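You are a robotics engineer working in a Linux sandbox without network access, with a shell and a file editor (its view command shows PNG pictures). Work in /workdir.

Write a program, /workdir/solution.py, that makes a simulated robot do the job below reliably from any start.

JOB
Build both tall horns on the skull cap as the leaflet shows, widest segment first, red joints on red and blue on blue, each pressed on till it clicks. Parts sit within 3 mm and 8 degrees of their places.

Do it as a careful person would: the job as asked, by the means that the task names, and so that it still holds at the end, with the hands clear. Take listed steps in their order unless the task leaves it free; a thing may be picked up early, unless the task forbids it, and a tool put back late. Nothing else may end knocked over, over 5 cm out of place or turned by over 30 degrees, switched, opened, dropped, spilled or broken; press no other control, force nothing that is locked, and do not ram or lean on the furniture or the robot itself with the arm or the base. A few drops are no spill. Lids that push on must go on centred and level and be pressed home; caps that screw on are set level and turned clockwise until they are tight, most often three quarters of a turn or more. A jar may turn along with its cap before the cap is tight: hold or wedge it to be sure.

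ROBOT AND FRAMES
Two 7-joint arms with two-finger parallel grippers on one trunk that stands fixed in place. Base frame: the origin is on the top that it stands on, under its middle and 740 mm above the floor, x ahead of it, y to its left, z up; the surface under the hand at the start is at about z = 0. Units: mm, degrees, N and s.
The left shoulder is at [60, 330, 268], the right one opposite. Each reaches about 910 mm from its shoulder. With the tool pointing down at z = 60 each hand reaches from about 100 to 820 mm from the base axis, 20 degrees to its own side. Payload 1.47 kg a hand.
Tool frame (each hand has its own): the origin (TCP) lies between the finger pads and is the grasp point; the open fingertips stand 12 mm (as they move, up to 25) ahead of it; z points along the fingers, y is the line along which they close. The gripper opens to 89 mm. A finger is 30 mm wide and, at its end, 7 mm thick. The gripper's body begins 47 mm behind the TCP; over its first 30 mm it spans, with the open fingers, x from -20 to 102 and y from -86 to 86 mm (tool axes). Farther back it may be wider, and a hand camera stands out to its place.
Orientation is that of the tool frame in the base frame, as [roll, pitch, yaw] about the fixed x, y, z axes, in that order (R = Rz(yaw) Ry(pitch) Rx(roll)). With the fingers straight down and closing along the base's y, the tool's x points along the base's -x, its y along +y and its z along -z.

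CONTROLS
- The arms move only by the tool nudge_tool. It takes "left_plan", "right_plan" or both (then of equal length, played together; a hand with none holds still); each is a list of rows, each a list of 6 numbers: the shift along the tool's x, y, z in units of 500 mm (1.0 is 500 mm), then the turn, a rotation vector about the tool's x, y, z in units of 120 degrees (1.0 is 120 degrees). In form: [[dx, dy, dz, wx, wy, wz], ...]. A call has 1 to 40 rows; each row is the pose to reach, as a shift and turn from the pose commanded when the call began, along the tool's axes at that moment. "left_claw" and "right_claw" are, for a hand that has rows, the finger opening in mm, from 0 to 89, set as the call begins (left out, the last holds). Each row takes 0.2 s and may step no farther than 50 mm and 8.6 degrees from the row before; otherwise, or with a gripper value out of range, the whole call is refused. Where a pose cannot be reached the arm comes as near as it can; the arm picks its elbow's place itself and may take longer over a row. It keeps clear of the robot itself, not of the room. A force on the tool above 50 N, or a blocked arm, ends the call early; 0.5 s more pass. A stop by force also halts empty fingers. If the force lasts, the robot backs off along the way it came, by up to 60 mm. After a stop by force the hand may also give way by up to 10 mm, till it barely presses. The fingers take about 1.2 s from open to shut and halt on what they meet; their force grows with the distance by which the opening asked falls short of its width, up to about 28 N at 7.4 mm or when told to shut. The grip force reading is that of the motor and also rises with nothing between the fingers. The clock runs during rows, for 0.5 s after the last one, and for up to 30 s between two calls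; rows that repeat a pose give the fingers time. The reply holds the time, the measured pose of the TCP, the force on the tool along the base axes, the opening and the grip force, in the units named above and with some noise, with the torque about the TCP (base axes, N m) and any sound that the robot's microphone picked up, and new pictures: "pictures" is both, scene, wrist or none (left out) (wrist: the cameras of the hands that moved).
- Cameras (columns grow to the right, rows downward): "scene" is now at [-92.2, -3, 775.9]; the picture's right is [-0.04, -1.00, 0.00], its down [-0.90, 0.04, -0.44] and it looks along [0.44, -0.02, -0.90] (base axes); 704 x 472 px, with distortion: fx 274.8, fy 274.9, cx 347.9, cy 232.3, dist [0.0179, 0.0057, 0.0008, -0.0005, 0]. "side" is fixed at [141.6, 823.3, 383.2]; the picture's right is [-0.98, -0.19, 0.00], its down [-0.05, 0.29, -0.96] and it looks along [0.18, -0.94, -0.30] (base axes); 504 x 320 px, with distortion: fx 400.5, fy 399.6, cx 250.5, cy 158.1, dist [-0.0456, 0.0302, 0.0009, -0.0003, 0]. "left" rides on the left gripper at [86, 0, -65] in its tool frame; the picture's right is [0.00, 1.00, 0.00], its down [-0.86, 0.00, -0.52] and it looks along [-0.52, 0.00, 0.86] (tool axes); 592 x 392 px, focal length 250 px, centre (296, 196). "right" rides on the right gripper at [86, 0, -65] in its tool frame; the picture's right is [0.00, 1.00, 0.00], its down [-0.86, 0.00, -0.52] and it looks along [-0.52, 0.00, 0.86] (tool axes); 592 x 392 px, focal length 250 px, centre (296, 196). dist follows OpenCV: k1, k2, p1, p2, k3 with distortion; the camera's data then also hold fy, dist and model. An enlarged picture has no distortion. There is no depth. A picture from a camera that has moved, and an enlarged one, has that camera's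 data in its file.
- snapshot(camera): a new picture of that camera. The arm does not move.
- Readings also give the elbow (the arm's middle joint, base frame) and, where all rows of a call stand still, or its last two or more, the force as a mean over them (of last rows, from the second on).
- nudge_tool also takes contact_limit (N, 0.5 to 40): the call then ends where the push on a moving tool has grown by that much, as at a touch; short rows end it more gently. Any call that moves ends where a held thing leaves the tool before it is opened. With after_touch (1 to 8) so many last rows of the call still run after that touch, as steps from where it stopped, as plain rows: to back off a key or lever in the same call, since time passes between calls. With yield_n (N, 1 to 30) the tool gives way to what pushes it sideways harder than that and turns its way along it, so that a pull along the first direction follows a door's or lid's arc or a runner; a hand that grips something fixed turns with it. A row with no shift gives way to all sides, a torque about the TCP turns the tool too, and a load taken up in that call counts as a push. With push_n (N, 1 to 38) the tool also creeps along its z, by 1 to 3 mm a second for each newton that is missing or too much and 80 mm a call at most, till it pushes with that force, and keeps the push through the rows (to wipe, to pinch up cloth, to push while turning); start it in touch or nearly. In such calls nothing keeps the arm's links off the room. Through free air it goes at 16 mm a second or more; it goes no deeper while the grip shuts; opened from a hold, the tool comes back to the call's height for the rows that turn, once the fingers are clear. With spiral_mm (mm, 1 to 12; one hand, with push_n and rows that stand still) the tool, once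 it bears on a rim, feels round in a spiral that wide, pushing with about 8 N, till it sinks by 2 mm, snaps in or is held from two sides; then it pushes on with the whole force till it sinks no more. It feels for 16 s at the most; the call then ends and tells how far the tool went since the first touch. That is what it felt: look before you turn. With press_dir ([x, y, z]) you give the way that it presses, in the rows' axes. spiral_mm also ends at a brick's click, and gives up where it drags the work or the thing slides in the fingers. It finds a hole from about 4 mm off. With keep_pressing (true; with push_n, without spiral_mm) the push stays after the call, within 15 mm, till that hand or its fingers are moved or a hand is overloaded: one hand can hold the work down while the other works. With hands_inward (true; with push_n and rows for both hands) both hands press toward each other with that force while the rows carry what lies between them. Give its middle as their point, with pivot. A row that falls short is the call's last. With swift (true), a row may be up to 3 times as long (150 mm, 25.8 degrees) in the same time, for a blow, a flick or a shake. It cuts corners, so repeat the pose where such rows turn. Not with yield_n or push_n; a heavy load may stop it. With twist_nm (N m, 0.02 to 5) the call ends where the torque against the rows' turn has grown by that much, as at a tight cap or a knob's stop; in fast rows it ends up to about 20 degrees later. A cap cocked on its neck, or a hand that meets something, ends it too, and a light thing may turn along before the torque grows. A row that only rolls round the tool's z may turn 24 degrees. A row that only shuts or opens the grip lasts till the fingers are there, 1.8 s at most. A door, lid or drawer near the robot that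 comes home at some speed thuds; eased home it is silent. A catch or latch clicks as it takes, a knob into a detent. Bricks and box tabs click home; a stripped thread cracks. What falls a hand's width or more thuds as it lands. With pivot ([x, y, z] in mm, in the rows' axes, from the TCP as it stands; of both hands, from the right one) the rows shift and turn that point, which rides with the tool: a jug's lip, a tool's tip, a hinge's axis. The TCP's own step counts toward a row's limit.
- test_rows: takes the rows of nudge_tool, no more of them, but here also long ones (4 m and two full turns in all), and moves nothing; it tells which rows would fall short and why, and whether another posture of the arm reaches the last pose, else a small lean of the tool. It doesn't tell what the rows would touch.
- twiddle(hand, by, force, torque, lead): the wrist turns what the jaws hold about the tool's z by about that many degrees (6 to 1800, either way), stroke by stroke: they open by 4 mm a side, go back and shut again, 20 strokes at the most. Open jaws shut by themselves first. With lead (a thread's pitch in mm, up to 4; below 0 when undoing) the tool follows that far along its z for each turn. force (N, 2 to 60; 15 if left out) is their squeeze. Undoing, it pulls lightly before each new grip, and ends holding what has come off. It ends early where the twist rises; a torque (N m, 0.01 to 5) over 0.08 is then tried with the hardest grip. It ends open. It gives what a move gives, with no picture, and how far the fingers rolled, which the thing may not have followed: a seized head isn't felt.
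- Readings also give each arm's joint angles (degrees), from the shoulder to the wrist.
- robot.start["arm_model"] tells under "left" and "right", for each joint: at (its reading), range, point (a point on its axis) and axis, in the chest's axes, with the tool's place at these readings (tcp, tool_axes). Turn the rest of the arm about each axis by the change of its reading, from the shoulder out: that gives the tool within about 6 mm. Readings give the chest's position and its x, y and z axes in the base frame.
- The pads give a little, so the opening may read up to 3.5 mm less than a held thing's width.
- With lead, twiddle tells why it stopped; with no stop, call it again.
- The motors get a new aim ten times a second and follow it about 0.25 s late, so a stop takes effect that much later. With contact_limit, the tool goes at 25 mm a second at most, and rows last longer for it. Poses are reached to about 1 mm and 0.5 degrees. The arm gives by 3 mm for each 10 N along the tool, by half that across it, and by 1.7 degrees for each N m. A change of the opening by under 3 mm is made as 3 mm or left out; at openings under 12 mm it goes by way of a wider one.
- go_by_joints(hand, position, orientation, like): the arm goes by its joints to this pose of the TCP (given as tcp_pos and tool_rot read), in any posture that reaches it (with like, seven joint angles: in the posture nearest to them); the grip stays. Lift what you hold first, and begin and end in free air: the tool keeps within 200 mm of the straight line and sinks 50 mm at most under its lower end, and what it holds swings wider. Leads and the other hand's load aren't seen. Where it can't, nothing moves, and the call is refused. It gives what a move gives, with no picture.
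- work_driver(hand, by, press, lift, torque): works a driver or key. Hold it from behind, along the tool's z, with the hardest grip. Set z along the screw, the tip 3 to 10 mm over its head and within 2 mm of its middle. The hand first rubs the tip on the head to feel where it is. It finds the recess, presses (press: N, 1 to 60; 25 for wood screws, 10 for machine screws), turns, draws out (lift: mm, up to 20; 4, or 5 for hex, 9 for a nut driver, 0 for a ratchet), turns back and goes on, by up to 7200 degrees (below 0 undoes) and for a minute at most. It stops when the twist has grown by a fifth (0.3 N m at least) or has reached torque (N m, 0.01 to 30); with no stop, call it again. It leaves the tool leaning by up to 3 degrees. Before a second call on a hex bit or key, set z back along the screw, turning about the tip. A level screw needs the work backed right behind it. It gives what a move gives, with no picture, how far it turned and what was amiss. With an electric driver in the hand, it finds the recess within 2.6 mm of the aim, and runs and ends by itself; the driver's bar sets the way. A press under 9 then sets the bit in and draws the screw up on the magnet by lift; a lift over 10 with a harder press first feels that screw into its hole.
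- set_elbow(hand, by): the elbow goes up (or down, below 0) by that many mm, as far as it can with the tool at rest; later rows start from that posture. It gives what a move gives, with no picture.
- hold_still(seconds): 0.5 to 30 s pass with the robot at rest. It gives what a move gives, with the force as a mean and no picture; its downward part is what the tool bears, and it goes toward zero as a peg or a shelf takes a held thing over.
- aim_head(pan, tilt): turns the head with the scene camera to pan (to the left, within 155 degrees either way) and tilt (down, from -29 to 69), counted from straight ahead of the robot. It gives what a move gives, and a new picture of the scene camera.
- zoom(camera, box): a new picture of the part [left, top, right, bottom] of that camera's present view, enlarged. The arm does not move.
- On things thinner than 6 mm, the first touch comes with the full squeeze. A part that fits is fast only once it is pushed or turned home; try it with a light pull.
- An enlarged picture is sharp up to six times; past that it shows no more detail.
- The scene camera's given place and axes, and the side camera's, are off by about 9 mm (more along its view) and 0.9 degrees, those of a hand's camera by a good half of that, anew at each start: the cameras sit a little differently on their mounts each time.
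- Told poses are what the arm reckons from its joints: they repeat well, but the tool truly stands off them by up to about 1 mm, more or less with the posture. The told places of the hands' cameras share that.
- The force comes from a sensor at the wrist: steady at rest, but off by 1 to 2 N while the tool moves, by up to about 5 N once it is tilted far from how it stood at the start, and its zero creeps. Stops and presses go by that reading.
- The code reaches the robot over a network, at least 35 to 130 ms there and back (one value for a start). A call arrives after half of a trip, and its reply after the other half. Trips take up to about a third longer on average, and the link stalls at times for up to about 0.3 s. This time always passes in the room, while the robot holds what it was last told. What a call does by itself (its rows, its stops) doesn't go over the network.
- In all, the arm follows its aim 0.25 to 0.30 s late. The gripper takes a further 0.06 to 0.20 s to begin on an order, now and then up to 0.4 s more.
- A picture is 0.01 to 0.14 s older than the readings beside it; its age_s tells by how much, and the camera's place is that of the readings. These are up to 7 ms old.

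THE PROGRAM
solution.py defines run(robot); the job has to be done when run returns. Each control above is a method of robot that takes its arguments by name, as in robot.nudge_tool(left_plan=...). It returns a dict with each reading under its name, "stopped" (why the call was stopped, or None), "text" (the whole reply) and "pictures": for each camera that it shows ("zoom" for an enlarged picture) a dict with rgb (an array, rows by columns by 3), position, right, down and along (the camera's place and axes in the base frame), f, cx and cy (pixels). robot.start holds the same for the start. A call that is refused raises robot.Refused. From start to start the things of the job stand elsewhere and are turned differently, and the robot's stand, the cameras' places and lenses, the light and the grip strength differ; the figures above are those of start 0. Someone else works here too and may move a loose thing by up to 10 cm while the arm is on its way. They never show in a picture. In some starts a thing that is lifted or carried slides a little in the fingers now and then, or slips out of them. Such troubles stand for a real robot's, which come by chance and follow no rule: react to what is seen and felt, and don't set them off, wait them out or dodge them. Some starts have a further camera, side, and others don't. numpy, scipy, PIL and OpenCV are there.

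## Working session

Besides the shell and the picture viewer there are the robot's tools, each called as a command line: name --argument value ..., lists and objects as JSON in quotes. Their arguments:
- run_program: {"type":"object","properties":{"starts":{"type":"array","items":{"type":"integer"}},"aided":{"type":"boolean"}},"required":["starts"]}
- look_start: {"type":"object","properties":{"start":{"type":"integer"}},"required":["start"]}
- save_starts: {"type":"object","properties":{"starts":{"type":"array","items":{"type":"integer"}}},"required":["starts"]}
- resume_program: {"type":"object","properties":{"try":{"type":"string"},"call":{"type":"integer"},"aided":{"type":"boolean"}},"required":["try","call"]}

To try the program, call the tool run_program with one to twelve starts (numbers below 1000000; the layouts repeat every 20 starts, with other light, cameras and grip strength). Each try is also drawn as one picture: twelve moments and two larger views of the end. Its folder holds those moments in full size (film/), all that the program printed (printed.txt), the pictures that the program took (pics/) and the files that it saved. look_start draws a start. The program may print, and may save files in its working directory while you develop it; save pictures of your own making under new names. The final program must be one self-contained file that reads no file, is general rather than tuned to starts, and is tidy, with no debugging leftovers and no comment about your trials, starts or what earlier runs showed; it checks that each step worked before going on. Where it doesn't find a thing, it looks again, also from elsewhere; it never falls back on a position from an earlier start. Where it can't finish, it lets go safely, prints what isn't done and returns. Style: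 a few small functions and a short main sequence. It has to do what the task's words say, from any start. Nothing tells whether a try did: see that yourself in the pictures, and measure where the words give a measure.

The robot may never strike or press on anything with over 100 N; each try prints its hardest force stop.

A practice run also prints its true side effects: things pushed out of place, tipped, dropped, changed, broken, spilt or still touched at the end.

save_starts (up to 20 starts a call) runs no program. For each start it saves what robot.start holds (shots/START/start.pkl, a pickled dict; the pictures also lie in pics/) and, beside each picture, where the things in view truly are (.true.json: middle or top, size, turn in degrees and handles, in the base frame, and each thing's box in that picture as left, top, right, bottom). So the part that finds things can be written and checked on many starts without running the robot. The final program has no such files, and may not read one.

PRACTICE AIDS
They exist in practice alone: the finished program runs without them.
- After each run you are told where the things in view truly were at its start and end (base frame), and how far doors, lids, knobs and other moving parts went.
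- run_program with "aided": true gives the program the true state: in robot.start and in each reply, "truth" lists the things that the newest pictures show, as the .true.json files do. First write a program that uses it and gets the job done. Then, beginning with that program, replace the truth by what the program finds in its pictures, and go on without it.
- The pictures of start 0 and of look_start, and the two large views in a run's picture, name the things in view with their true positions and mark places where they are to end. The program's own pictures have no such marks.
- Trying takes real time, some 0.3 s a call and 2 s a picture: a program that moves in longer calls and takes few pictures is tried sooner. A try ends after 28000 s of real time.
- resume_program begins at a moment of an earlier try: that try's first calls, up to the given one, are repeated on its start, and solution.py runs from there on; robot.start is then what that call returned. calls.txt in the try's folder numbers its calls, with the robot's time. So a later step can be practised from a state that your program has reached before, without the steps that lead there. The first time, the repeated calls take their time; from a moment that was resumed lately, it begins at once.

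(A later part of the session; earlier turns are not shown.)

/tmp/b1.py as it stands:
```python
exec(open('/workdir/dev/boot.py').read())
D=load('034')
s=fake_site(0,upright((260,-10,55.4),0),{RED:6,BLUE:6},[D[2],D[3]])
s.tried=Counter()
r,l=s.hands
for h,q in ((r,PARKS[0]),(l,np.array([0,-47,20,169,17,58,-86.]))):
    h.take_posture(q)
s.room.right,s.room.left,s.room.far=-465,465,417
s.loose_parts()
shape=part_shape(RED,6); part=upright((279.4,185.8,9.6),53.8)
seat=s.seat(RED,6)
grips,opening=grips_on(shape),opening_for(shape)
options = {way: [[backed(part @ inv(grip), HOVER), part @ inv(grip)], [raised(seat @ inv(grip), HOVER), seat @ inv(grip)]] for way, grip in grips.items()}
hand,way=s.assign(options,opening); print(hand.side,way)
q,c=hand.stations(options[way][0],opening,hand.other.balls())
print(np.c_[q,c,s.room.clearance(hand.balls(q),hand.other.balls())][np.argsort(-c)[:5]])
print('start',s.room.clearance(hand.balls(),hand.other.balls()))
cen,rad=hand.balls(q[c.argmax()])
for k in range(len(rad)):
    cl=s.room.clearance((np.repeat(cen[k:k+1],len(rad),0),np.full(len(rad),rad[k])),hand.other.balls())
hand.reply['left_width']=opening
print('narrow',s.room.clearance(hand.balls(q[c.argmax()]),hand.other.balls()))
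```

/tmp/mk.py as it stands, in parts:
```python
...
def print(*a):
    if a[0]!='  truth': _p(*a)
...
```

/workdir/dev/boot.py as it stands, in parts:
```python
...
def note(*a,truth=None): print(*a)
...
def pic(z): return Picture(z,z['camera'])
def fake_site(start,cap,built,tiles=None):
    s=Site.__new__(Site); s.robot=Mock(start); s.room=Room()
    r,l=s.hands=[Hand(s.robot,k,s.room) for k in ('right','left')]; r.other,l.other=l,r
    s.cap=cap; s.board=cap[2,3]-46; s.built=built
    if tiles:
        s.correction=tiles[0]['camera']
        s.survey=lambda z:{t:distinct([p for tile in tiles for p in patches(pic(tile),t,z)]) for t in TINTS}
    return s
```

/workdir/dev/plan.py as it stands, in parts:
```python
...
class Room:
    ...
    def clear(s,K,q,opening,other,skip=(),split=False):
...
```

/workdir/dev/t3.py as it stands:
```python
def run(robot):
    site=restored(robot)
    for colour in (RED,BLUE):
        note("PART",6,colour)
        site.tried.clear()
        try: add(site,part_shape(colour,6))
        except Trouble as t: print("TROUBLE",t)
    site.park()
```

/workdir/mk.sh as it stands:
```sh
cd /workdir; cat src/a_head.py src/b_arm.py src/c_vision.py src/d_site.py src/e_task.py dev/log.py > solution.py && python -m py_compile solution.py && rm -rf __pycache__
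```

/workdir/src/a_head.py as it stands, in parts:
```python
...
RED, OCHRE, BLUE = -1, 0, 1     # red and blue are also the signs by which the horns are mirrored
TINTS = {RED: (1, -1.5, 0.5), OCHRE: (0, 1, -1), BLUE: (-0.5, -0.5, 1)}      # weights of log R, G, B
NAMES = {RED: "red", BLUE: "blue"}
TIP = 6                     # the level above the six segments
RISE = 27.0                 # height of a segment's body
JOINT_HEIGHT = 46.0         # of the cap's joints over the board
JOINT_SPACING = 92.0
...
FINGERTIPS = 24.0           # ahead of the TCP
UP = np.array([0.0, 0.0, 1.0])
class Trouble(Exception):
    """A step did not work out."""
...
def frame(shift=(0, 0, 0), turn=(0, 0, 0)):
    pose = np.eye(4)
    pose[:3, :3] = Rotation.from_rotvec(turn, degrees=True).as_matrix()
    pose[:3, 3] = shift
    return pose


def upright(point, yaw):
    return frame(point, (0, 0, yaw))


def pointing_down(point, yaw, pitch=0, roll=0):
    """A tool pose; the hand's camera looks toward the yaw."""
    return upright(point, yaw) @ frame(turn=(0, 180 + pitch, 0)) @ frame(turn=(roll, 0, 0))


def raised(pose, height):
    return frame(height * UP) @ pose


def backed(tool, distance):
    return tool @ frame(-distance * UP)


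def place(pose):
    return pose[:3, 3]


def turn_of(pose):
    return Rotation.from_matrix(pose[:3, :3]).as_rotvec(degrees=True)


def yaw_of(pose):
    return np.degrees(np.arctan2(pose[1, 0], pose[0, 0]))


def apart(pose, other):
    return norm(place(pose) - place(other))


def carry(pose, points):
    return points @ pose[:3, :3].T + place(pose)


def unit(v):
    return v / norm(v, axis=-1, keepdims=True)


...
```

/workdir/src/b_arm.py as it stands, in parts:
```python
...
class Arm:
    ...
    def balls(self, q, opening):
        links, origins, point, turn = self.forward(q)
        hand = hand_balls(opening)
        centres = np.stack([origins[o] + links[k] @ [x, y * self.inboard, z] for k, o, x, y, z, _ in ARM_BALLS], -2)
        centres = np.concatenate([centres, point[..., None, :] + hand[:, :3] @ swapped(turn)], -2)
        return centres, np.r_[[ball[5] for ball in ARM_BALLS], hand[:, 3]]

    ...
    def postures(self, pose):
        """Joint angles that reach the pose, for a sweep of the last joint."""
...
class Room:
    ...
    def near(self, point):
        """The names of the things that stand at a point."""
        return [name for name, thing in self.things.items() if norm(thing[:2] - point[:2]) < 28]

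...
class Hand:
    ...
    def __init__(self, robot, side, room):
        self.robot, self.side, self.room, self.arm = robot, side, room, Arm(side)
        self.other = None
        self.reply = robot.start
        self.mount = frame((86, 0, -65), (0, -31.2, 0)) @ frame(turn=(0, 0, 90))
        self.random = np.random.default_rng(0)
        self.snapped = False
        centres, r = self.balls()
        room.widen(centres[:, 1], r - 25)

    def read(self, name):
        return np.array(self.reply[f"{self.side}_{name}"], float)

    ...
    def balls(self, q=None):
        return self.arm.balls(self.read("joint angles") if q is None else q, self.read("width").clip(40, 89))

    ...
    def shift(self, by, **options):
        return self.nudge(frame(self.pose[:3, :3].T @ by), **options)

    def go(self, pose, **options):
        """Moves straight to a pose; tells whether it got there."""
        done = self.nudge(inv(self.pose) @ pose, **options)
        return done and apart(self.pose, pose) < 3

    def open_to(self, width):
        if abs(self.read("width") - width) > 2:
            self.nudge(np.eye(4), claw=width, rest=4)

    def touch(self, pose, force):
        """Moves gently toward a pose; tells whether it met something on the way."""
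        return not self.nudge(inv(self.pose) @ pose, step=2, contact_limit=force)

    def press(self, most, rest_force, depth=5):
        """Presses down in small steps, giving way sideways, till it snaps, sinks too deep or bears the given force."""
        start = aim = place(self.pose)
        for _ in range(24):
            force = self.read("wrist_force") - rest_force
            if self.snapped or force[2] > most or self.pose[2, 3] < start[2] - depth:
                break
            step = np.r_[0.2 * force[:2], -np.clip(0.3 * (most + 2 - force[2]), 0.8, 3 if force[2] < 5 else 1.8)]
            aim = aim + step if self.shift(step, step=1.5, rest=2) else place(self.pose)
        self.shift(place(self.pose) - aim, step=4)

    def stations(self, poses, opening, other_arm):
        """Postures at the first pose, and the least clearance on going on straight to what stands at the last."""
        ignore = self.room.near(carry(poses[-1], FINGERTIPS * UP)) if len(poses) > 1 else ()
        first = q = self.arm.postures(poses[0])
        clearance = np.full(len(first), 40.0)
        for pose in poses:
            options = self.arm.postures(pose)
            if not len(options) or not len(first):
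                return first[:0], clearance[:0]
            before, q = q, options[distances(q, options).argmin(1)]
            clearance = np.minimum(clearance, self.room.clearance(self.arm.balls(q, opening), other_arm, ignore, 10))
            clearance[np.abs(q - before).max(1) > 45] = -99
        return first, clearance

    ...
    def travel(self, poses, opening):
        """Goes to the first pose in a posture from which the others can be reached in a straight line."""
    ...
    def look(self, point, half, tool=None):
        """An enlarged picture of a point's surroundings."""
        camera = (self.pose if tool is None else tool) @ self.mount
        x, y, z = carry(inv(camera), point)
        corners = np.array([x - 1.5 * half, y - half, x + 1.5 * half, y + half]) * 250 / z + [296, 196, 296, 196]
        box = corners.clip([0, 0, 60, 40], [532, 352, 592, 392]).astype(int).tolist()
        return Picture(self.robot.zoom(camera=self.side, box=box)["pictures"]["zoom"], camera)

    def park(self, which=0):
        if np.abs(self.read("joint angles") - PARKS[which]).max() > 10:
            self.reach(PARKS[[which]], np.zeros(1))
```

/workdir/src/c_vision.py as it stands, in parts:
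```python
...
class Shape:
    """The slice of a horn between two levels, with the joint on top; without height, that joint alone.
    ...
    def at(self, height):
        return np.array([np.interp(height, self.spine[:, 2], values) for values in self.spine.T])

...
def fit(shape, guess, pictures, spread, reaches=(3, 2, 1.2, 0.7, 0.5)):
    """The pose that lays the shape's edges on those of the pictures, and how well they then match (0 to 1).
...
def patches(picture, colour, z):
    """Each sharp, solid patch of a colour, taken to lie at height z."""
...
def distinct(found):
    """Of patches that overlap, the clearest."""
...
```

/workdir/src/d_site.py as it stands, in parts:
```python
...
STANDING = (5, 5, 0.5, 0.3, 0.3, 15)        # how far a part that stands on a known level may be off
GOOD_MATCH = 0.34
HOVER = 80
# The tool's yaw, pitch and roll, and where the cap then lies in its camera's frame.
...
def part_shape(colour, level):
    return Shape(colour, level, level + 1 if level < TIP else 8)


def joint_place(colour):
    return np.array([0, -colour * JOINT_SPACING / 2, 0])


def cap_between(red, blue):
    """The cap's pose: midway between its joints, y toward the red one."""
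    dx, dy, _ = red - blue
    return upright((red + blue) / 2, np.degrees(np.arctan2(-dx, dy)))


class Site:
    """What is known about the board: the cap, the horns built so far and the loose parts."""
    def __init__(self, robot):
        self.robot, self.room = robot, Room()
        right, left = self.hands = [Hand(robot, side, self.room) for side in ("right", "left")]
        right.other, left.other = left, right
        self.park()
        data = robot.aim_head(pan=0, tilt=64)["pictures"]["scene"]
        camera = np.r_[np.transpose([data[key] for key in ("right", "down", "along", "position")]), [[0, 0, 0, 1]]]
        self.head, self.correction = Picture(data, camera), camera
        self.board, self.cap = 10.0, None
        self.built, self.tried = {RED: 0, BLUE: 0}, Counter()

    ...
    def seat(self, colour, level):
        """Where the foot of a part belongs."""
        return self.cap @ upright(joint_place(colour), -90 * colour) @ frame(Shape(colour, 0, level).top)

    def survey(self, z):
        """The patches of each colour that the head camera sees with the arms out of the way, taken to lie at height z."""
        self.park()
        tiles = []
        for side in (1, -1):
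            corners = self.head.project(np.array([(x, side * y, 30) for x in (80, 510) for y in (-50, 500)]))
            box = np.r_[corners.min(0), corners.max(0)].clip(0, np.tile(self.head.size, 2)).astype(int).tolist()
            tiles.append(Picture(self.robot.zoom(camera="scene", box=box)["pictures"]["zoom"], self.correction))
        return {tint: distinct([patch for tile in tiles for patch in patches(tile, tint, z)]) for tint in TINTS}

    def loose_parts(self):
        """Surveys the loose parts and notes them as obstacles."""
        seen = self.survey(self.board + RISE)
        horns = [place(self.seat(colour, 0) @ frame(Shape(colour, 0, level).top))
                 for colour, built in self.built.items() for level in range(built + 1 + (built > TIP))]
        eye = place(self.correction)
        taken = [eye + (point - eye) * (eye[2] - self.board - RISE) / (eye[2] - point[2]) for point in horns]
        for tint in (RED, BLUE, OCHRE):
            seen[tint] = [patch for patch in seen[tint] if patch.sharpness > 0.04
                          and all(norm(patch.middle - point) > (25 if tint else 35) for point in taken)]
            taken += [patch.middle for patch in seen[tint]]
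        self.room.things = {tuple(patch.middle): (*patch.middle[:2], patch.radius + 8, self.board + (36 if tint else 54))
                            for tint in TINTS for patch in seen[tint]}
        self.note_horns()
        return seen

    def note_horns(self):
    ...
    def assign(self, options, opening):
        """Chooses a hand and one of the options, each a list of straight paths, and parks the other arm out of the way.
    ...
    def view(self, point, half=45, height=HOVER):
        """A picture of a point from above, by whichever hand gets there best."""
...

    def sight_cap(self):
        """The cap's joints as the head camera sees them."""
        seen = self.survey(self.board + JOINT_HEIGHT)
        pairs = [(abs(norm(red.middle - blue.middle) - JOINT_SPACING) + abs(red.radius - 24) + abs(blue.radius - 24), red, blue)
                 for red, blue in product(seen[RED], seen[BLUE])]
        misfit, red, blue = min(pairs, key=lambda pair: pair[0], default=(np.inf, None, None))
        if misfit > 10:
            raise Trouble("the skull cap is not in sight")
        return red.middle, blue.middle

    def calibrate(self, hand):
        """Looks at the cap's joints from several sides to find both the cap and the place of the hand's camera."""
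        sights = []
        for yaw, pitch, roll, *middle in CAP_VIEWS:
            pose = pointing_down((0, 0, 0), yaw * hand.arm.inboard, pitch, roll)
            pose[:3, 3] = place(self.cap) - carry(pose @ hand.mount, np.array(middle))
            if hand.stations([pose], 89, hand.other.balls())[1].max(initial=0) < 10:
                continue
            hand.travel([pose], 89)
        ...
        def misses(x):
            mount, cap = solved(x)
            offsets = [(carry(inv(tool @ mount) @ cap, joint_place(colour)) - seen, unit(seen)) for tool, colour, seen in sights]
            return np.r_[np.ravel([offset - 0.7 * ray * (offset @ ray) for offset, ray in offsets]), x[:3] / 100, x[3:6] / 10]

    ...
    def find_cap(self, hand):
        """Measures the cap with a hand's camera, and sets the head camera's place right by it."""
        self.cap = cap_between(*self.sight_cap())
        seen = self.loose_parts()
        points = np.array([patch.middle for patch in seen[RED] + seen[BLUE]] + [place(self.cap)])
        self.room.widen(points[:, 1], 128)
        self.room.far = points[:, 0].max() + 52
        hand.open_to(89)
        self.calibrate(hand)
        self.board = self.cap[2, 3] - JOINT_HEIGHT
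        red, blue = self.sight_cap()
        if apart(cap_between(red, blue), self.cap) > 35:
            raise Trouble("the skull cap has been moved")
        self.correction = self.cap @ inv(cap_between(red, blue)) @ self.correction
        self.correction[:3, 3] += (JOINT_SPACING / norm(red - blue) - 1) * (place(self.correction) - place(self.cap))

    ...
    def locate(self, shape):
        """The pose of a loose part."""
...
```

View /tmp/m.png

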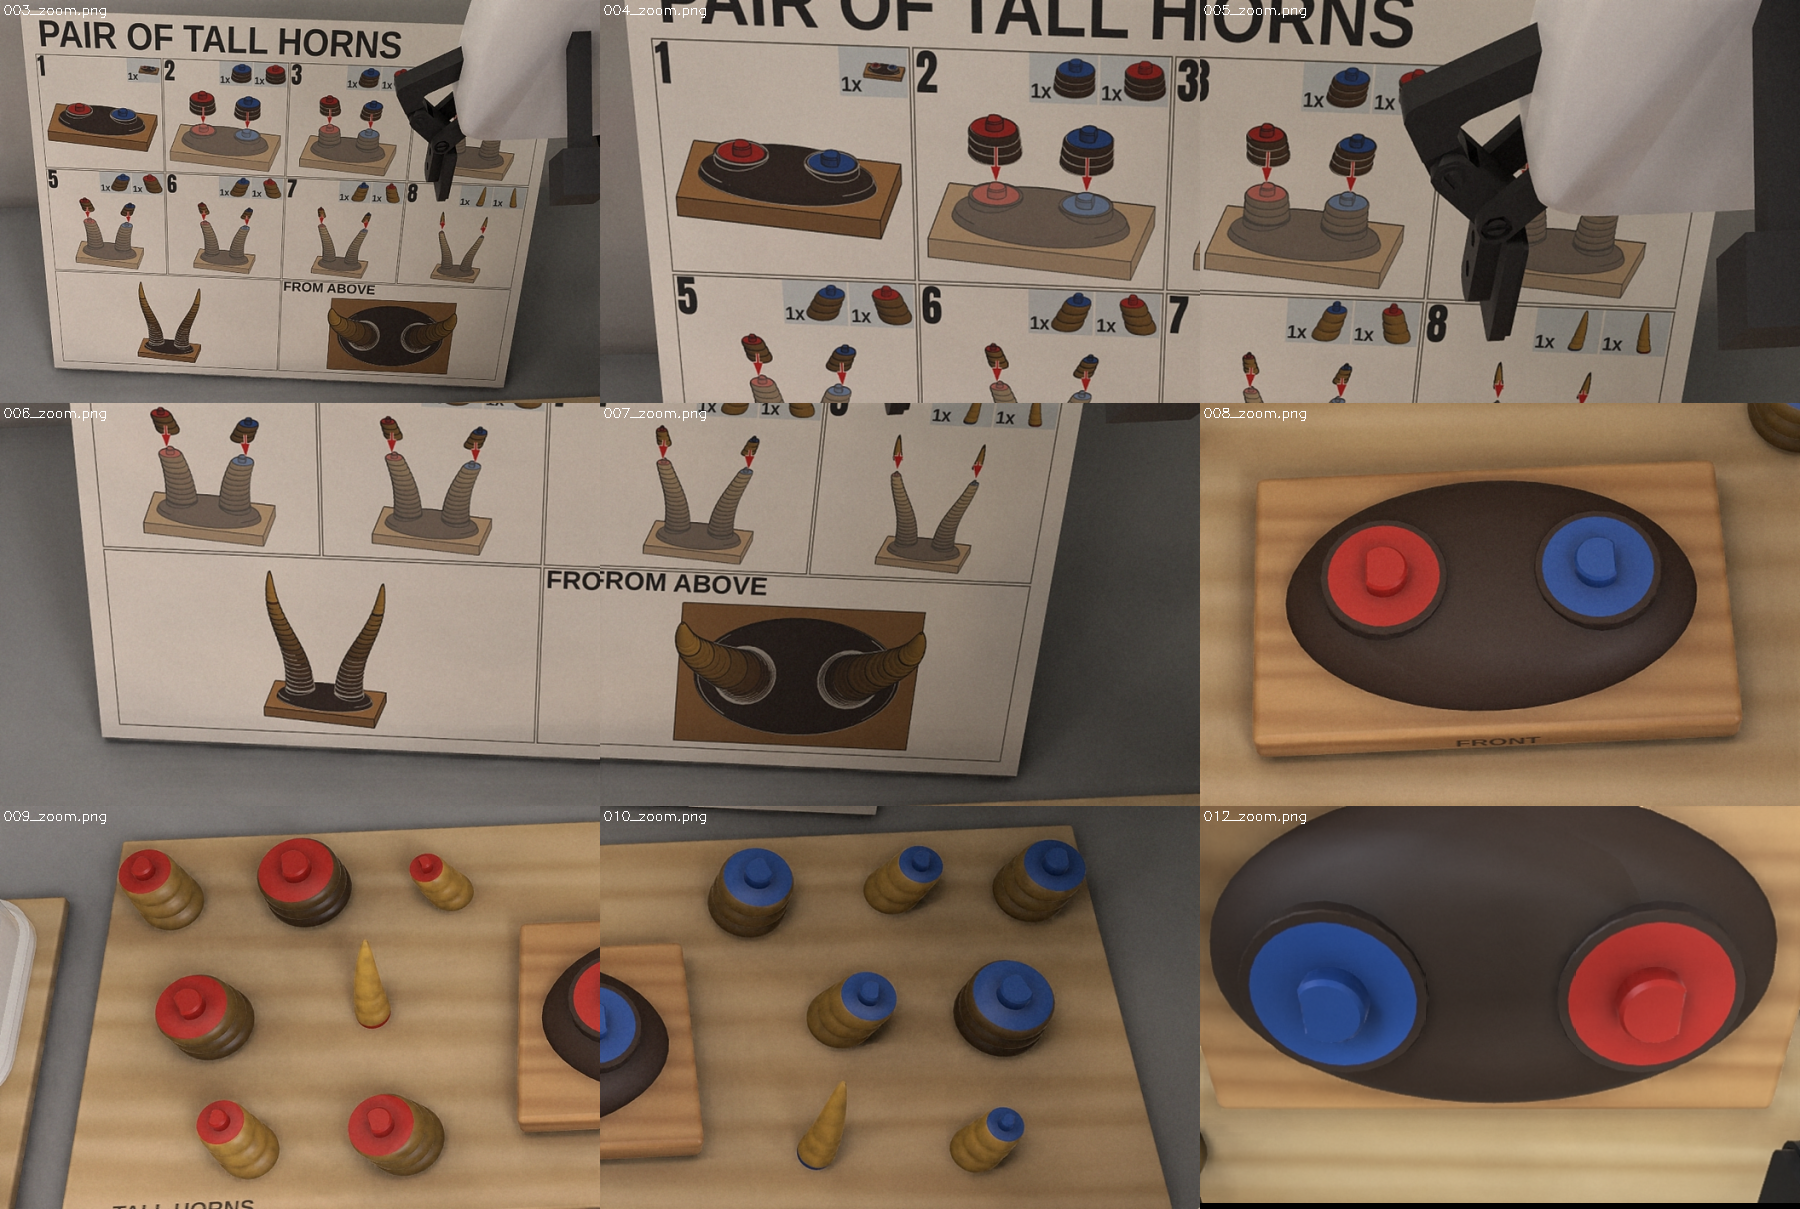

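```bash
cd /workdir && cp -r src /tmp/src_034 && python - <<'E'
def sub(f,a,b):
    s=open(f).read(); assert s.count(a)==1,(f,a,s.count(a)); open(f,'w').write(s.replace(a,b))
f='src/b_arm.py'
sub(f,'''        self.snapped = False
''','''        self.grip = None            # the held part's pose in the tool frame
        self.snapped = False
''')
sub(f,'''    def press(self, most, rest_force, depth=5):
        """Presses down in small steps, giving way sideways, till it snaps, sinks too deep or bears the given force."""
        start = aim = place(self.pose)
        for _ in range(24):
            force = self.read("wrist_force") - rest_force
            if self.snapped or force[2] > most or self.pose[2, 3] < start[2] - depth:
''','''    def press(self, lowest, most, rest_force):
        """Presses down in small steps, giving way sideways, till it snaps, sinks to a pose or bears the given force."""
        aim = place(self.pose)
        for _ in range(32):
            force = self.read("wrist_force") - rest_force
            if self.snapped or force[2] > most or self.pose[2, 3] < lowest[2, 3]:
''')
sub(f,'''        ignore = self.room.near(carry(poses[-1], FINGERTIPS * UP)) if len(poses) > 1 else ()
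        first = q = self.arm.postures(poses[0])
        clearance = np.full(len(first), 40.0)
        for pose in poses:
            options = self.arm.postures(pose)
            if not len(options) or not len(first):
                return first[:0], clearance[:0]
''','''        ignore = self.room.near(carry(poses[-1], FINGERTIPS * UP))
        first = q = self.arm.postures(poses[0])
        if not len(first):
            return first, np.zeros(0)
        clearance = self.room.clearance(self.arm.balls(q, opening), other_arm)
        for pose in poses[1:]:
            options = self.arm.postures(pose)
            if not len(options):
                return options, np.zeros(0)
''')
sub(f,'''    def park(self, which=0):
''','''    def park(self, which=0):
''')
f='src/d_site.py'
sub(f,'''def joint_place(colour):
    return np.array([0, -colour * JOINT_SPACING / 2, 0])


def cap_between(red, blue):
    """The cap's pose: midway between its joints, y toward the red one."""
    dx, dy, _ = red - blue
    return upright((red + blue) / 2, np.degrees(np.arctan2(-dx, dy)))
''','''def on_cap(colour, level):
    """Where the foot of a part belongs, in the cap's frame."""
    return upright((0, -colour * JOINT_SPACING / 2, 0), -90 * colour) @ frame(Shape(colour, 0, level).top)


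def between(red, blue):
    """The pose midway between two joints, with y toward the red one."""
    dx, dy, _ = red - blue
    return upright((red + blue) / 2, np.degrees(np.arctan2(-dx, dy)))
''')
sub(f,'''        """Where the foot of a part belongs."""
        return self.cap @ upright(joint_place(colour), -90 * colour) @ frame(Shape(colour, 0, level).top)

    def survey(self, z):
        """The patches of each colour that the head camera sees with the arms out of the way, taken to lie at height z."""
''','''        return self.cap @ on_cap(colour, level)

    def survey(self, heights):
        """The patches of each colour that the head camera sees with the arms out of the way, taken to lie at these heights."""
''')
sub(f,'''patches(tile, tint, z)]) for tint in TINTS}''','''patches(tile, tint, z)]) for tint, z in heights.items()}''')
sub(f,'''        seen = self.survey(self.board + RISE)
        horns = [place(self.seat(colour, 0) @ frame(Shape(colour, 0, level).top))
                 for colour, built in self.built.items() for level in range(built + 1 + (built > TIP))]
''','''        seen = self.survey(dict.fromkeys(TINTS, self.board + RISE))
        horns = [place(self.seat(colour, level)) for colour, built in self.built.items() for level in range(built + 1 + (built > TIP))]
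''')
s=open(f).read()
a=s.index('    def sight_cap(self):'); b=s.index('    def calibrate(self, hand):')
s=s[:a]+'''    def bare_joints(self):
        """The places of the red and the blue joint that are to be built on next, in the cap's frame."""
        return [place(on_cap(colour, level)) for colour, level in self.built.items()]

    def sight_joints(self):
        """Those joints as the head camera sees them."""
        joints = self.bare_joints()
        seen = self.survey({colour: self.board + JOINT_HEIGHT + joint[2] for colour, joint in zip(self.built, joints)})
        sizes = [norm(np.subtract(*joints))] + [Shape(colour, level, level).face for colour, level in self.built.items()]
        pairs = [(np.abs(np.subtract(sizes, (norm(red.middle - blue.middle), red.radius, blue.radius))).sum(), red, blue)
                 for red, blue in product(seen[RED], seen[BLUE])]
        misfit, red, blue = min(pairs, key=lambda pair: pair[0], default=(np.inf, None, None))
        if misfit > 10:
            raise Trouble("the skull cap is not in sight")
        return red.middle, blue.middle

    def measure_joint(self, colour, picture):
        """The pose of a horn's bare joint."""
        level = self.built[colour]
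        seat = self.seat(colour, level)
        found, match = fit(Shape(colour, level, level), seat, [picture], (5, 5, 0.2, 0.3, 0.3, 2), (5, 3, 2, 1.2, 0.7, 0.5))
        note("joint", place(inv(seat) @ found), turn_of(inv(seat) @ found), match)
        if match < GOOD_MATCH or apart(found, seat) > 8:
            raise Trouble("the joint is not where it was")
        return upright(place(found), yaw_of(found))

    def follow_cap(self):
        """Finds the cap anew by its horns' bare joints, in case that it has been moved."""
        known, joints = self.cap, between(*self.bare_joints())
        try:
            self.cap = between(*self.sight_joints()) @ inv(joints)
            self.note_horns()
            measured = [self.measure_joint(colour, self.view(place(self.seat(colour, level)))) for colour, level in self.built.items()]
            self.cap = between(*map(place, measured)) @ inv(joints)
            self.cap[2, 3] = known[2, 3]
        except Trouble:
            self.cap = known
        note("follow", place(inv(known) @ self.cap), yaw_of(inv(known) @ self.cap))
        self.note_horns()

'''+s[b:]
open(f,'w').write(s)
sub(f,'joint_place(colour)) - seen','place(on_cap(colour, 0))) - seen')
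sub(f,'self.cap = cap_between(*self.sight_cap())','self.cap = between(*self.sight_joints())')
sub(f,'''        red, blue = self.sight_cap()
        if apart(cap_between(red, blue), self.cap) > 35:''','''        red, blue = self.sight_joints()
        if apart(between(red, blue), self.cap) > 35:''')
sub(f,'inv(cap_between(red, blue))','inv(between(red, blue))')
E
cat > src/e_task.py <<'E'


# ---------------------------------------------------------------- the job

def opening_for(shape):
    return 2 * shape.radii[0] + 16


def grips_on(shape):
    """Poses of the part in the tool frame, by the tool's slant: the pads lie along its lean, low on its flanks."""
    grips = {}
    for (slant, toward), side in product([(0, 0), *product((16, 28), range(0, 360, 45))], (1, -1)):
        z = (upright((0, 0, 0), toward) @ frame(turn=(0, 180 + slant, 0)))[:3, 2]
        y = side * unit(np.cross(shape.spine[60], z))
        tool = np.eye(4)
        tool[:3, :3] = np.c_[np.cross(y, z), y, z]
        height = 3.5 + np.abs(tool[2, :2]) @ [15, opening_for(shape) / 2 + 4]
        tool[:3, 3] = shape.at(height + 3) - 3 * UP
        if height < 17:
            grips[slant, toward, side] = inv(backed(tool, FINGERTIPS))
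    return grips


def approach(hand, shape, part, grip):
    """Brings the open fingers down round a part, measuring it on the way; returns its pose."""
    pictures, above = [], shape.top[2] + 8
    for stage in ("high", "close", "between the fingers"):
        if stage != "high" and not hand.go(backed(part @ inv(grip), above), rest=2):
            raise Trouble("the fingers do not get to it")
        if stage == "between the fingers" and hand.touch(part @ inv(grip), 6):
            raise Trouble("the fingers meet something")
        pictures.append(hand.look(carry(part, shape.top / 2), 40))
        before, (part, match) = part, fit(shape, part, pictures, STANDING)
        last = fit(shape, part, pictures[-1:], STANDING, (0.5,))[1]
        note("pick", hand.side, stage, place(part), yaw_of(part), match, last, truth=(shape, part))
        if last < POOR_MATCH or apart(part, before) > 5:
            raise Trouble("it has been moved")
    return part


def pick(site, shape):
    """Finds a part and lifts it; returns the hand that holds it."""
    part, seat = site.locate(shape), site.seat(shape.colour, shape.level)
    grips, opening = grips_on(shape), opening_for(shape)
    options = {way: [[backed(part @ inv(grip), HOVER), part @ inv(grip)], [raised(seat @ inv(grip), HOVER), seat @ inv(grip)]]
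               for way, grip in grips.items()}
    hand, way = site.assign(options, opening)
    note("way", hand.side, way)
    hand.open_to(opening)
    hand.travel(options[way][0], opening)
    part = approach(hand, shape, part, grips[way])
    grip = inv(hand.pose) @ part
    grip[1, 3] -= carry(grip @ inv(grips[way]), FINGERTIPS * UP)[1]         # the jaws centre it
    hand.open_to(0)
    if not 2 * shape.radii[:60].min() - 4 < hand.read("width") < 2 * shape.radii.max() + 2:
        hand.open_to(opening)
        raise Trouble("the fingers did not shut on it")
    hand.grip, site.vacated = grip, part
    for name in site.room.near(carry(part, shape.anchor)):
        del site.room.things[name]
    hand.shift(HOVER * UP, step=20)
    check_grip(hand, shape)
    return hand


def check_grip(hand, shape):
    """Measures the held part's pose in the fingers anew."""
    if hand.read("width") < shape.radii[0]:
        hand.grip = None
        raise Trouble("it slipped out of the fingers")
    pictures = [hand.look(carry(hand.grip, shape.top / 2), 40, tool=np.eye(4))]
    firm = fit(shape, hand.grip, pictures, (1, 1, 0.2, 0.3, 0.3, 1))
    slid = fit(shape, hand.grip, pictures, (5,) * 6, (7, 5, 3, 2, 1.2, 0.7, 0.5))
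    for found in (firm, slid):
        note("  in hand", place(inv(hand.grip) @ found[0]), turn_of(inv(hand.grip) @ found[0]), found[1], truth=(shape, hand.pose @ found[0]))
    grip, match = slid if slid[1] > 1.2 * firm[1] else firm
    if match < POOR_MATCH:
        raise Trouble("it does not sit well in the fingers")
    hand.grip = grip


def tool_for(hand, spot, height=0):
    """The tool's pose that has the held part at a height over a spot."""
    return raised(spot @ inv(hand.grip), height)


def carry_over(hand, shape, spot):
    hand.travel([tool_for(hand, spot, HOVER), tool_for(hand, spot)], opening_for(shape))


def let_go(hand, shape):
    hand.open_to(opening_for(shape))
    hand.grip = None
    hand.go(backed(hand.pose, HOVER), step=20, rest=3)


def set_on(site, hand, shape):
    """Slides the held part over its peg, presses it as hard as the grip allows and lets go; returns where it sits."""
    carry_over(hand, shape, site.seat(shape.colour, shape.level))
    check_grip(hand, shape)
    seat = site.measure_joint(shape.colour, hand.look(place(site.seat(shape.colour, shape.level)), 36))
    for last in (False, False, True):
        hand.go(tool_for(hand, seat, 20), step=20, rest=2)
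        check_grip(hand, shape)
        hand.go(tool_for(hand, seat, 13), rest=3)
        hand.snapped, rest_force, lowest = False, hand.read("wrist_force"), tool_for(hand, seat, -3)
        hand.touch(lowest, 4)
        note("touch", place(inv(seat) @ hand.pose @ hand.grip), hand.read("wrist_force") - rest_force)
        hand.press(lowest, 10, rest_force)
        note("eased", place(inv(seat) @ hand.pose @ hand.grip), hand.snapped)
        if last or hand.pose[2, 3] < tool_for(hand, seat, 5.7)[2, 3]:
            hand.press(lowest, 43, rest_force)
            note("pressed", place(inv(seat) @ hand.pose @ hand.grip), hand.snapped)
            if hand.snapped or not shape.pointed and hand.pose[2, 3] < tool_for(hand, seat, 2)[2, 3]:
                let_go(hand, shape)
                return seat
    raise Trouble("it does not go over its peg")


def press_home(hand, shape, seat):
    """Presses a segment with the shut fingertips, as nearly over its socket as its own peg allows."""
    lean = shape.top * [1, 1, 0]
    on_peg = norm(lean) < shape.peg - 2
    spot = RISE * UP + (shape.peg_height * UP if on_peg else lean - unit(lean) * (shape.peg + 16.5))
    x, y, _ = seat[:3, :3] @ lean
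    tool = max((pointing_down(carry(seat, spot + 23 * UP), np.degrees(np.arctan2(y, x)) + turn) for turn in (0, 180)),
               key=lambda tool: tool[:3, 0] @ hand.pose[:3, 0])
    hand.go(raised(tool, 22), claw=0, rest=5)
    rest_force = hand.read("wrist_force")
    hand.touch(raised(tool, -4), 3)
    hand.press(raised(tool, -5), 45, rest_force)
    note("pressed home", place(inv(tool) @ hand.pose), hand.snapped)
    hand.shift(50 * UP, step=20)
    hand.open_to(89)


def sits(shape, seat, picture):
    found, match = fit(shape, seat, [picture], STANDING)
    note("sits", place(inv(seat) @ found), turn_of(inv(seat) @ found), match, truth=(shape, seat))
    return match > POOR_MATCH and apart(found, seat) < 3


def clear_hands(site, shape):
    """Lifts the hands off the work, and stands a part that is still held back on the board."""
    for hand in site.hands:
        if hand.grip is not None and hand.read("width") > shape.radii[0]:
            hand.shift(40 * UP, step=20)
            carry_over(hand, shape, site.vacated)
            hand.go(tool_for(hand, site.vacated, 20), step=20)
            hand.touch(tool_for(hand, site.vacated, -10), 3)
            let_go(hand, shape)
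        elif hand.pose[2, 3] < site.board + 100:
            hand.go(backed(hand.pose, HOVER), step=20)
        hand.grip = None


def bring(site, shape):
    """Gets a part onto its horn, beginning anew where a step goes wrong; returns the hand and the seat."""
    site.tried.clear()
    for _ in range(6):
        try:
            hand = pick(site, shape)
            return hand, set_on(site, hand, shape)
        except Trouble as trouble:
            print(f"{name_of(shape)}: {trouble}; beginning anew")
            note("TROUBLE", trouble)
            clear_hands(site, shape)
            site.follow_cap()
    raise Trouble("it could not be brought to its place")


def add(site, shape):
    """Builds one part on."""
    note("PART", shape.level, shape.colour)
    hand, seat = bring(site, shape)
    for _ in range(3):
        if not hand.snapped:
            press_home(hand, shape, seat)
    if not hand.snapped:
        raise Trouble("it does not click")
    if not sits(shape, seat, hand.look(carry(seat, shape.top / 2), 42)):
        raise Trouble("it does not sit in its place")
    site.built[shape.colour] += 1
    site.note_horns()


def name_of(shape):
    return f"{NAMES[shape.colour]} " + ("tip" if shape.pointed else f"segment {shape.level + 1}")


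def find_cap(site, hand):
    for _ in range(3):
        with suppress(Trouble):
            return site.find_cap(hand)
    site.find_cap(hand)


def run(robot):
    to_do = [part_shape(colour, level) for level in range(TIP + 1) for colour in (RED, BLUE)]
    site = Site(robot)
    try:
        for hand in site.hands:
            find_cap(site, hand)
            note("cap", place(site.cap), yaw_of(site.cap))
        while to_do:
            add(site, to_do[0])
            del to_do[0]
        print("Both horns are built; every part has clicked.")
    except (Trouble, robot.Refused) as trouble:
        print(f"Stopped at the {name_of(to_do[0])}: {trouble}. Not done: {', '.join(map(name_of, to_do))}.")
        with suppress(Trouble, robot.Refused):
            clear_hands(site, to_do[0])
    with suppress(Trouble, robot.Refused):
        site.park()
E
python - <<'E'
def sub(f,a,b):
    s=open(f).read(); assert s.count(a)==1,(f,a,s.count(a)); open(f,'w').write(s.replace(a,b))
f='/workdir/src/d_site.py'
sub(f,'GOOD_MATCH = 0.34\n','GOOD_MATCH, POOR_MATCH = 0.34, 0.2\n')
sub(f,'self.board, self.cap = 10.0, None','self.board, self.cap, self.vacated = 10.0, None, None')
sub('/workdir/dev/boot.py','s.survey=lambda z:{t:distinct([p for tile in tiles for p in patches(pic(tile),t,z)]) for t in TINTS}','s.survey=lambda H:{t:distinct([p for tile in tiles for p in patches(pic(tile),t,z)]) for t,z in H.items()}')
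E
python /tmp/b1.py; python dev/resume.py 033 636 6 6 dev/t3.py
```

```text
left (16, 315, -1)
[[ 18.81 -14.84   4.29 149.91  10.99  59.1  -27.    19.87   9.71]
 [-44.09 -34.19  64.67 147.46  38.38  71.39 -51.    19.87   9.71]
 [-23.17 -20.83  45.68 149.    24.86  63.21 -39.    19.87   9.71]
 [-55.9  -53.54  71.96 145.37  51.37  85.35 -63.    19.87   9.71]
 [-50.56 -43.05  69.33 146.47  44.95  77.5  -57.    19.87   9.71]]
start 39.13569150227309
narrow 19.86843197854818
```

resume_program --try "033_start0" --call 637 --aided true

```text
start 0: the program ran to its end; ended at 958 s after 91 calls; force stops 0; side effects: none; picture: runs/039_start0/film.png
truly, at the start (base frame, mm): red-jointed horn segment middle [365.0, 230.0, 27.0], turned -81.0 degrees; red-jointed horn segment middle [274.0, 281.0, 27.0], turned -62.0 degrees; red-jointed horn segment middle [194.0, 164.0, 27.0], turned -71.0 degrees; red-jointed horn segment middle [363.0, 320.0, 26.0], turned -109.0 degrees; red-jointed horn segment middle [195.0, 254.0, 26.0], turned -104.0 degrees; red-jointed horn segment middle [361.0, 144.0, 26.0], turned -64.0 degrees; red-jointed horn tip middle [283.0, 183.0, 36.0], turned -125.0 degrees; blue-jointed horn segment middle [275.0, -300.0, 27.0], turned -67.0 degrees; blue-jointed horn segment middle [361.0, -161.0, 27.0], turned -69.0 degrees; blue-jointed horn segment middle [361.0, -339.0, 27.0], turned -92.0 degrees; blue-jointed horn segment middle [278.0, -210.0, 26.0], turned -104.0 degrees; blue-jointed horn segment middle [366.0, -255.0, 26.0], turned -105.0 degrees; blue-jointed horn segment middle [194.0, -274.0, 26.0], turned -107.0 degrees; blue-jointed horn tip middle [200.0, -181.0, 36.0], turned -94.0 degrees; tall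 horn leaflet middle [543.0, -53.0, 133.0], turned -96.0 degrees; skull cap middle [260.0, -10.0, 37.0], turned -90.0 degrees
truly, at the end (base frame, mm): red-jointed horn segment middle [261.0, 36.0, 73.0], turned -90.0 degrees; red-jointed horn segment middle [262.0, 39.0, 100.0], turned -88.0 degrees; red-jointed horn segment middle [265.0, 47.0, 127.0], turned -90.0 degrees; red-jointed horn segment middle [269.0, 58.0, 153.0], turned -91.0 degrees; red-jointed horn segment middle [275.0, 70.0, 180.0], turned -90.0 degrees; red-jointed horn segment middle [282.0, 81.0, 207.0], turned -90.0 degrees; red-jointed horn tip middle [295.0, 88.0, 244.0], turned -91.0 degrees; blue-jointed horn segment middle [261.0, -56.0, 73.0], turned -91.0 degrees; blue-jointed horn segment middle [262.0, -60.0, 100.0], turned -91.0 degrees; blue-jointed horn segment middle [265.0, -67.0, 127.0], turned -90.0 degrees; blue-jointed horn segment middle [269.0, -78.0, 153.0], turned -90.0 degrees; blue-jointed horn segment middle [275.0, -90.0, 180.0], turned -91.0 degrees; blue-jointed horn segment middle [282.0, -101.0, 207.0], turned -91.0 degrees; blue-jointed horn tip middle [292.0, -108.0, 244.0], turned -90.0 degrees; bath lid middle [296.0, 500.0, 42.0], turned -90.0 degrees
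calls 91 clock 958.0
```

```bash
cd /workdir && cat runs/039_start0/notes.txt | cut -c1-190
```

```text
[1] PART 6 -1 
[1] PART 6 -1 
[6] locate [ 280.7  180.5   36.5] 16.30 12.64 [ 279.5  185.7    9.6] 54.10 0.53 
[6] way left (16, 315, -1) 
[10] pick left high [ 279.5  185.3    9.5] 54.16 0.59 0.59 | true [283.0, 183.0, 36.0] yaw err -0.8 tilt 0 z [9.0, 63.0]
[12] pick left close [ 279.4  185.2    9.4] 54.18 0.50 0.57 | true [283.0, 183.0, 36.0] yaw err -0.8 tilt 0 z [9.0, 63.0]
[15] pick left between the fingers [ 279.3  185.1    9.3] 54.32 0.50 0.60 | true [283.0, 183.0, 36.0] yaw err -0.7 tilt 0 z [9.0, 63.0]
[18]   in hand [ 0.4  0.3  0. ] [-0.   0.1  0.4] 0.49 | true [284.0, 183.0, 116.0] yaw err -1.2 tilt 1 z [89.0, 143.0]
[18]   in hand [ 0.2  0.3 -0. ] [-0.7  0.4  0.6] 0.56 | true [284.0, 183.0, 116.0] yaw err -1.0 tilt 1 z [89.0, 143.0]
[21]   in hand [-0.1 -0.   0. ] [-0.   0.1  0.3] 0.44 | true [292.0, 88.0, 325.0] yaw err 0.0 tilt 1 z [298.0, 352.0]
[21]   in hand [-0.4 -0.4  0.2] [-0.2  0.5  0.9] 0.56 | true [292.0, 88.0, 325.0] yaw err 0.6 tilt 1 z [298.0, 352.0]
[22] joint [ 1.1 -2.4 -0. ] [-0.  -0.   0.2] 0.40 
[24]   in hand [ 0.1  0.1 -0. ] [ 0.  -0.  -0.1] 0.56 | true [293.0, 89.0, 266.0] yaw err -0.2 tilt 0 z [239.0, 293.0]
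[24]   in hand [ 0.2  0.2 -0.2] [-0.1 -0.4  0.3] 0.57 | true [293.0, 89.0, 266.0] yaw err 0.3 tilt 0 z [239.0, 293.0]
[26] touch [-0.7 -0.6  4.5] [-0.4 -0.3  0.1] 
[31] eased [ 0.2  0.5  2.4] False 
[36] SNAP between [-0.2, -0.2, 14.5] [0.0, -0.6, 11.9]
[37] pressed [ 0.5 -0.  -1.7] True 
[40] sits [ 0.6 -0.2 -0. ] [ 0.   0.  -5.4] 0.21 | true [295.0, 88.0, 244.0] yaw err 0.9 tilt 6 z [216.0, 273.0]
[40] PART 6 1 
[40] PART 6 1 
[46] locate [ 197.5 -181.9   36.5] 15.93 12.64 [ 196.3 -180.1    9.4] -93.13 0.56 
[47] way left (0, 0, -1) 
[51] pick left high [ 194.8 -180.5    9.4] -93.97 0.61 0.63 | true [201.0, -181.0, 36.0] yaw err 0.0 tilt 0 z [9.0, 63.0]
[53] pick left close [ 194.8 -180.4    9.4] -93.89 0.46 0.43 | true [201.0, -181.0, 36.0] yaw err 0.1 tilt 0 z [9.0, 63.0]
[56] pick left between the fingers [ 194.8 -180.4    9.5] -94.04 0.45 0.47 | true [201.0, -181.0, 36.0] yaw err -0.0 tilt 0 z [9.0, 63.0]
[59]   in hand [ 0.2 -0.6  0. ] [-0.  -0.   0.2] 0.60 | true [201.0, -182.0, 116.0] yaw err 0.1 tilt 0 z [90.0, 143.0]
[59]   in hand [ 0.4 -0.5  0.3] [ 0.1 -0.8 -0.3] 0.63 | true [201.0, -182.0, 116.0] yaw err -0.4 tilt 0 z [90.0, 143.0]
[63]   in hand [ 0.1 -0.   0. ] [ 0.  -0.   0.1] 0.53 | true [291.0, -108.0, 325.0] yaw err -0.2 tilt 1 z [298.0, 352.0]
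[63]   in hand [ 0.4  0.5  0.7] [ 0.1 -0.6 -0.3] 0.60 | true [291.0, -108.0, 325.0] yaw err -0.6 tilt 1 z [298.0, 352.0]
[64] joint [ 0.2  1.1 -0. ] [ 0. -0.  0.] 0.54 
[66]   in hand [-0. -0.  0.] [ 0.  -0.   0.1] 0.55 | true [294.0, -108.0, 264.0] yaw err -0.1 tilt 0 z [237.0, 291.0]
[66]   in hand [ 0.3  0.4  0.6] [ 0.2 -0.6 -0.3] 0.62 | true [294.0, -108.0, 264.0] yaw err -0.5 tilt 0 z [237.0, 291.0]
[68] touch [ 1.1  0.   6.4] [-0.1  0.   0.9] 
[74] eased [-0.  -0.5  5.3] False 
[85] SNAP between [-0.6, 0.3, 24.1] [-0.9, 0.3, 21.2]
[86] pressed [ 1.  -0.1 -1. ] True 
[89] sits [ 0.1  0.4 -0. ] [-0.   0.  -2.4] 0.50 | true [292.0, -108.0, 244.0] yaw err -0.2 tilt 1 z [217.0, 271.0]
```

```bash
cd /workdir && python - <<'E'
def sub(f,a,b):
    s=open(f).read(); assert s.count(a)==1,(f,a,s.count(a)); open(f,'w').write(s.replace(a,b))
sub('src/e_task.py','if height < 17:','if height < (4 if shape.pointed else 17):')
E
sh mk.sh
```

```text
(no output)
```

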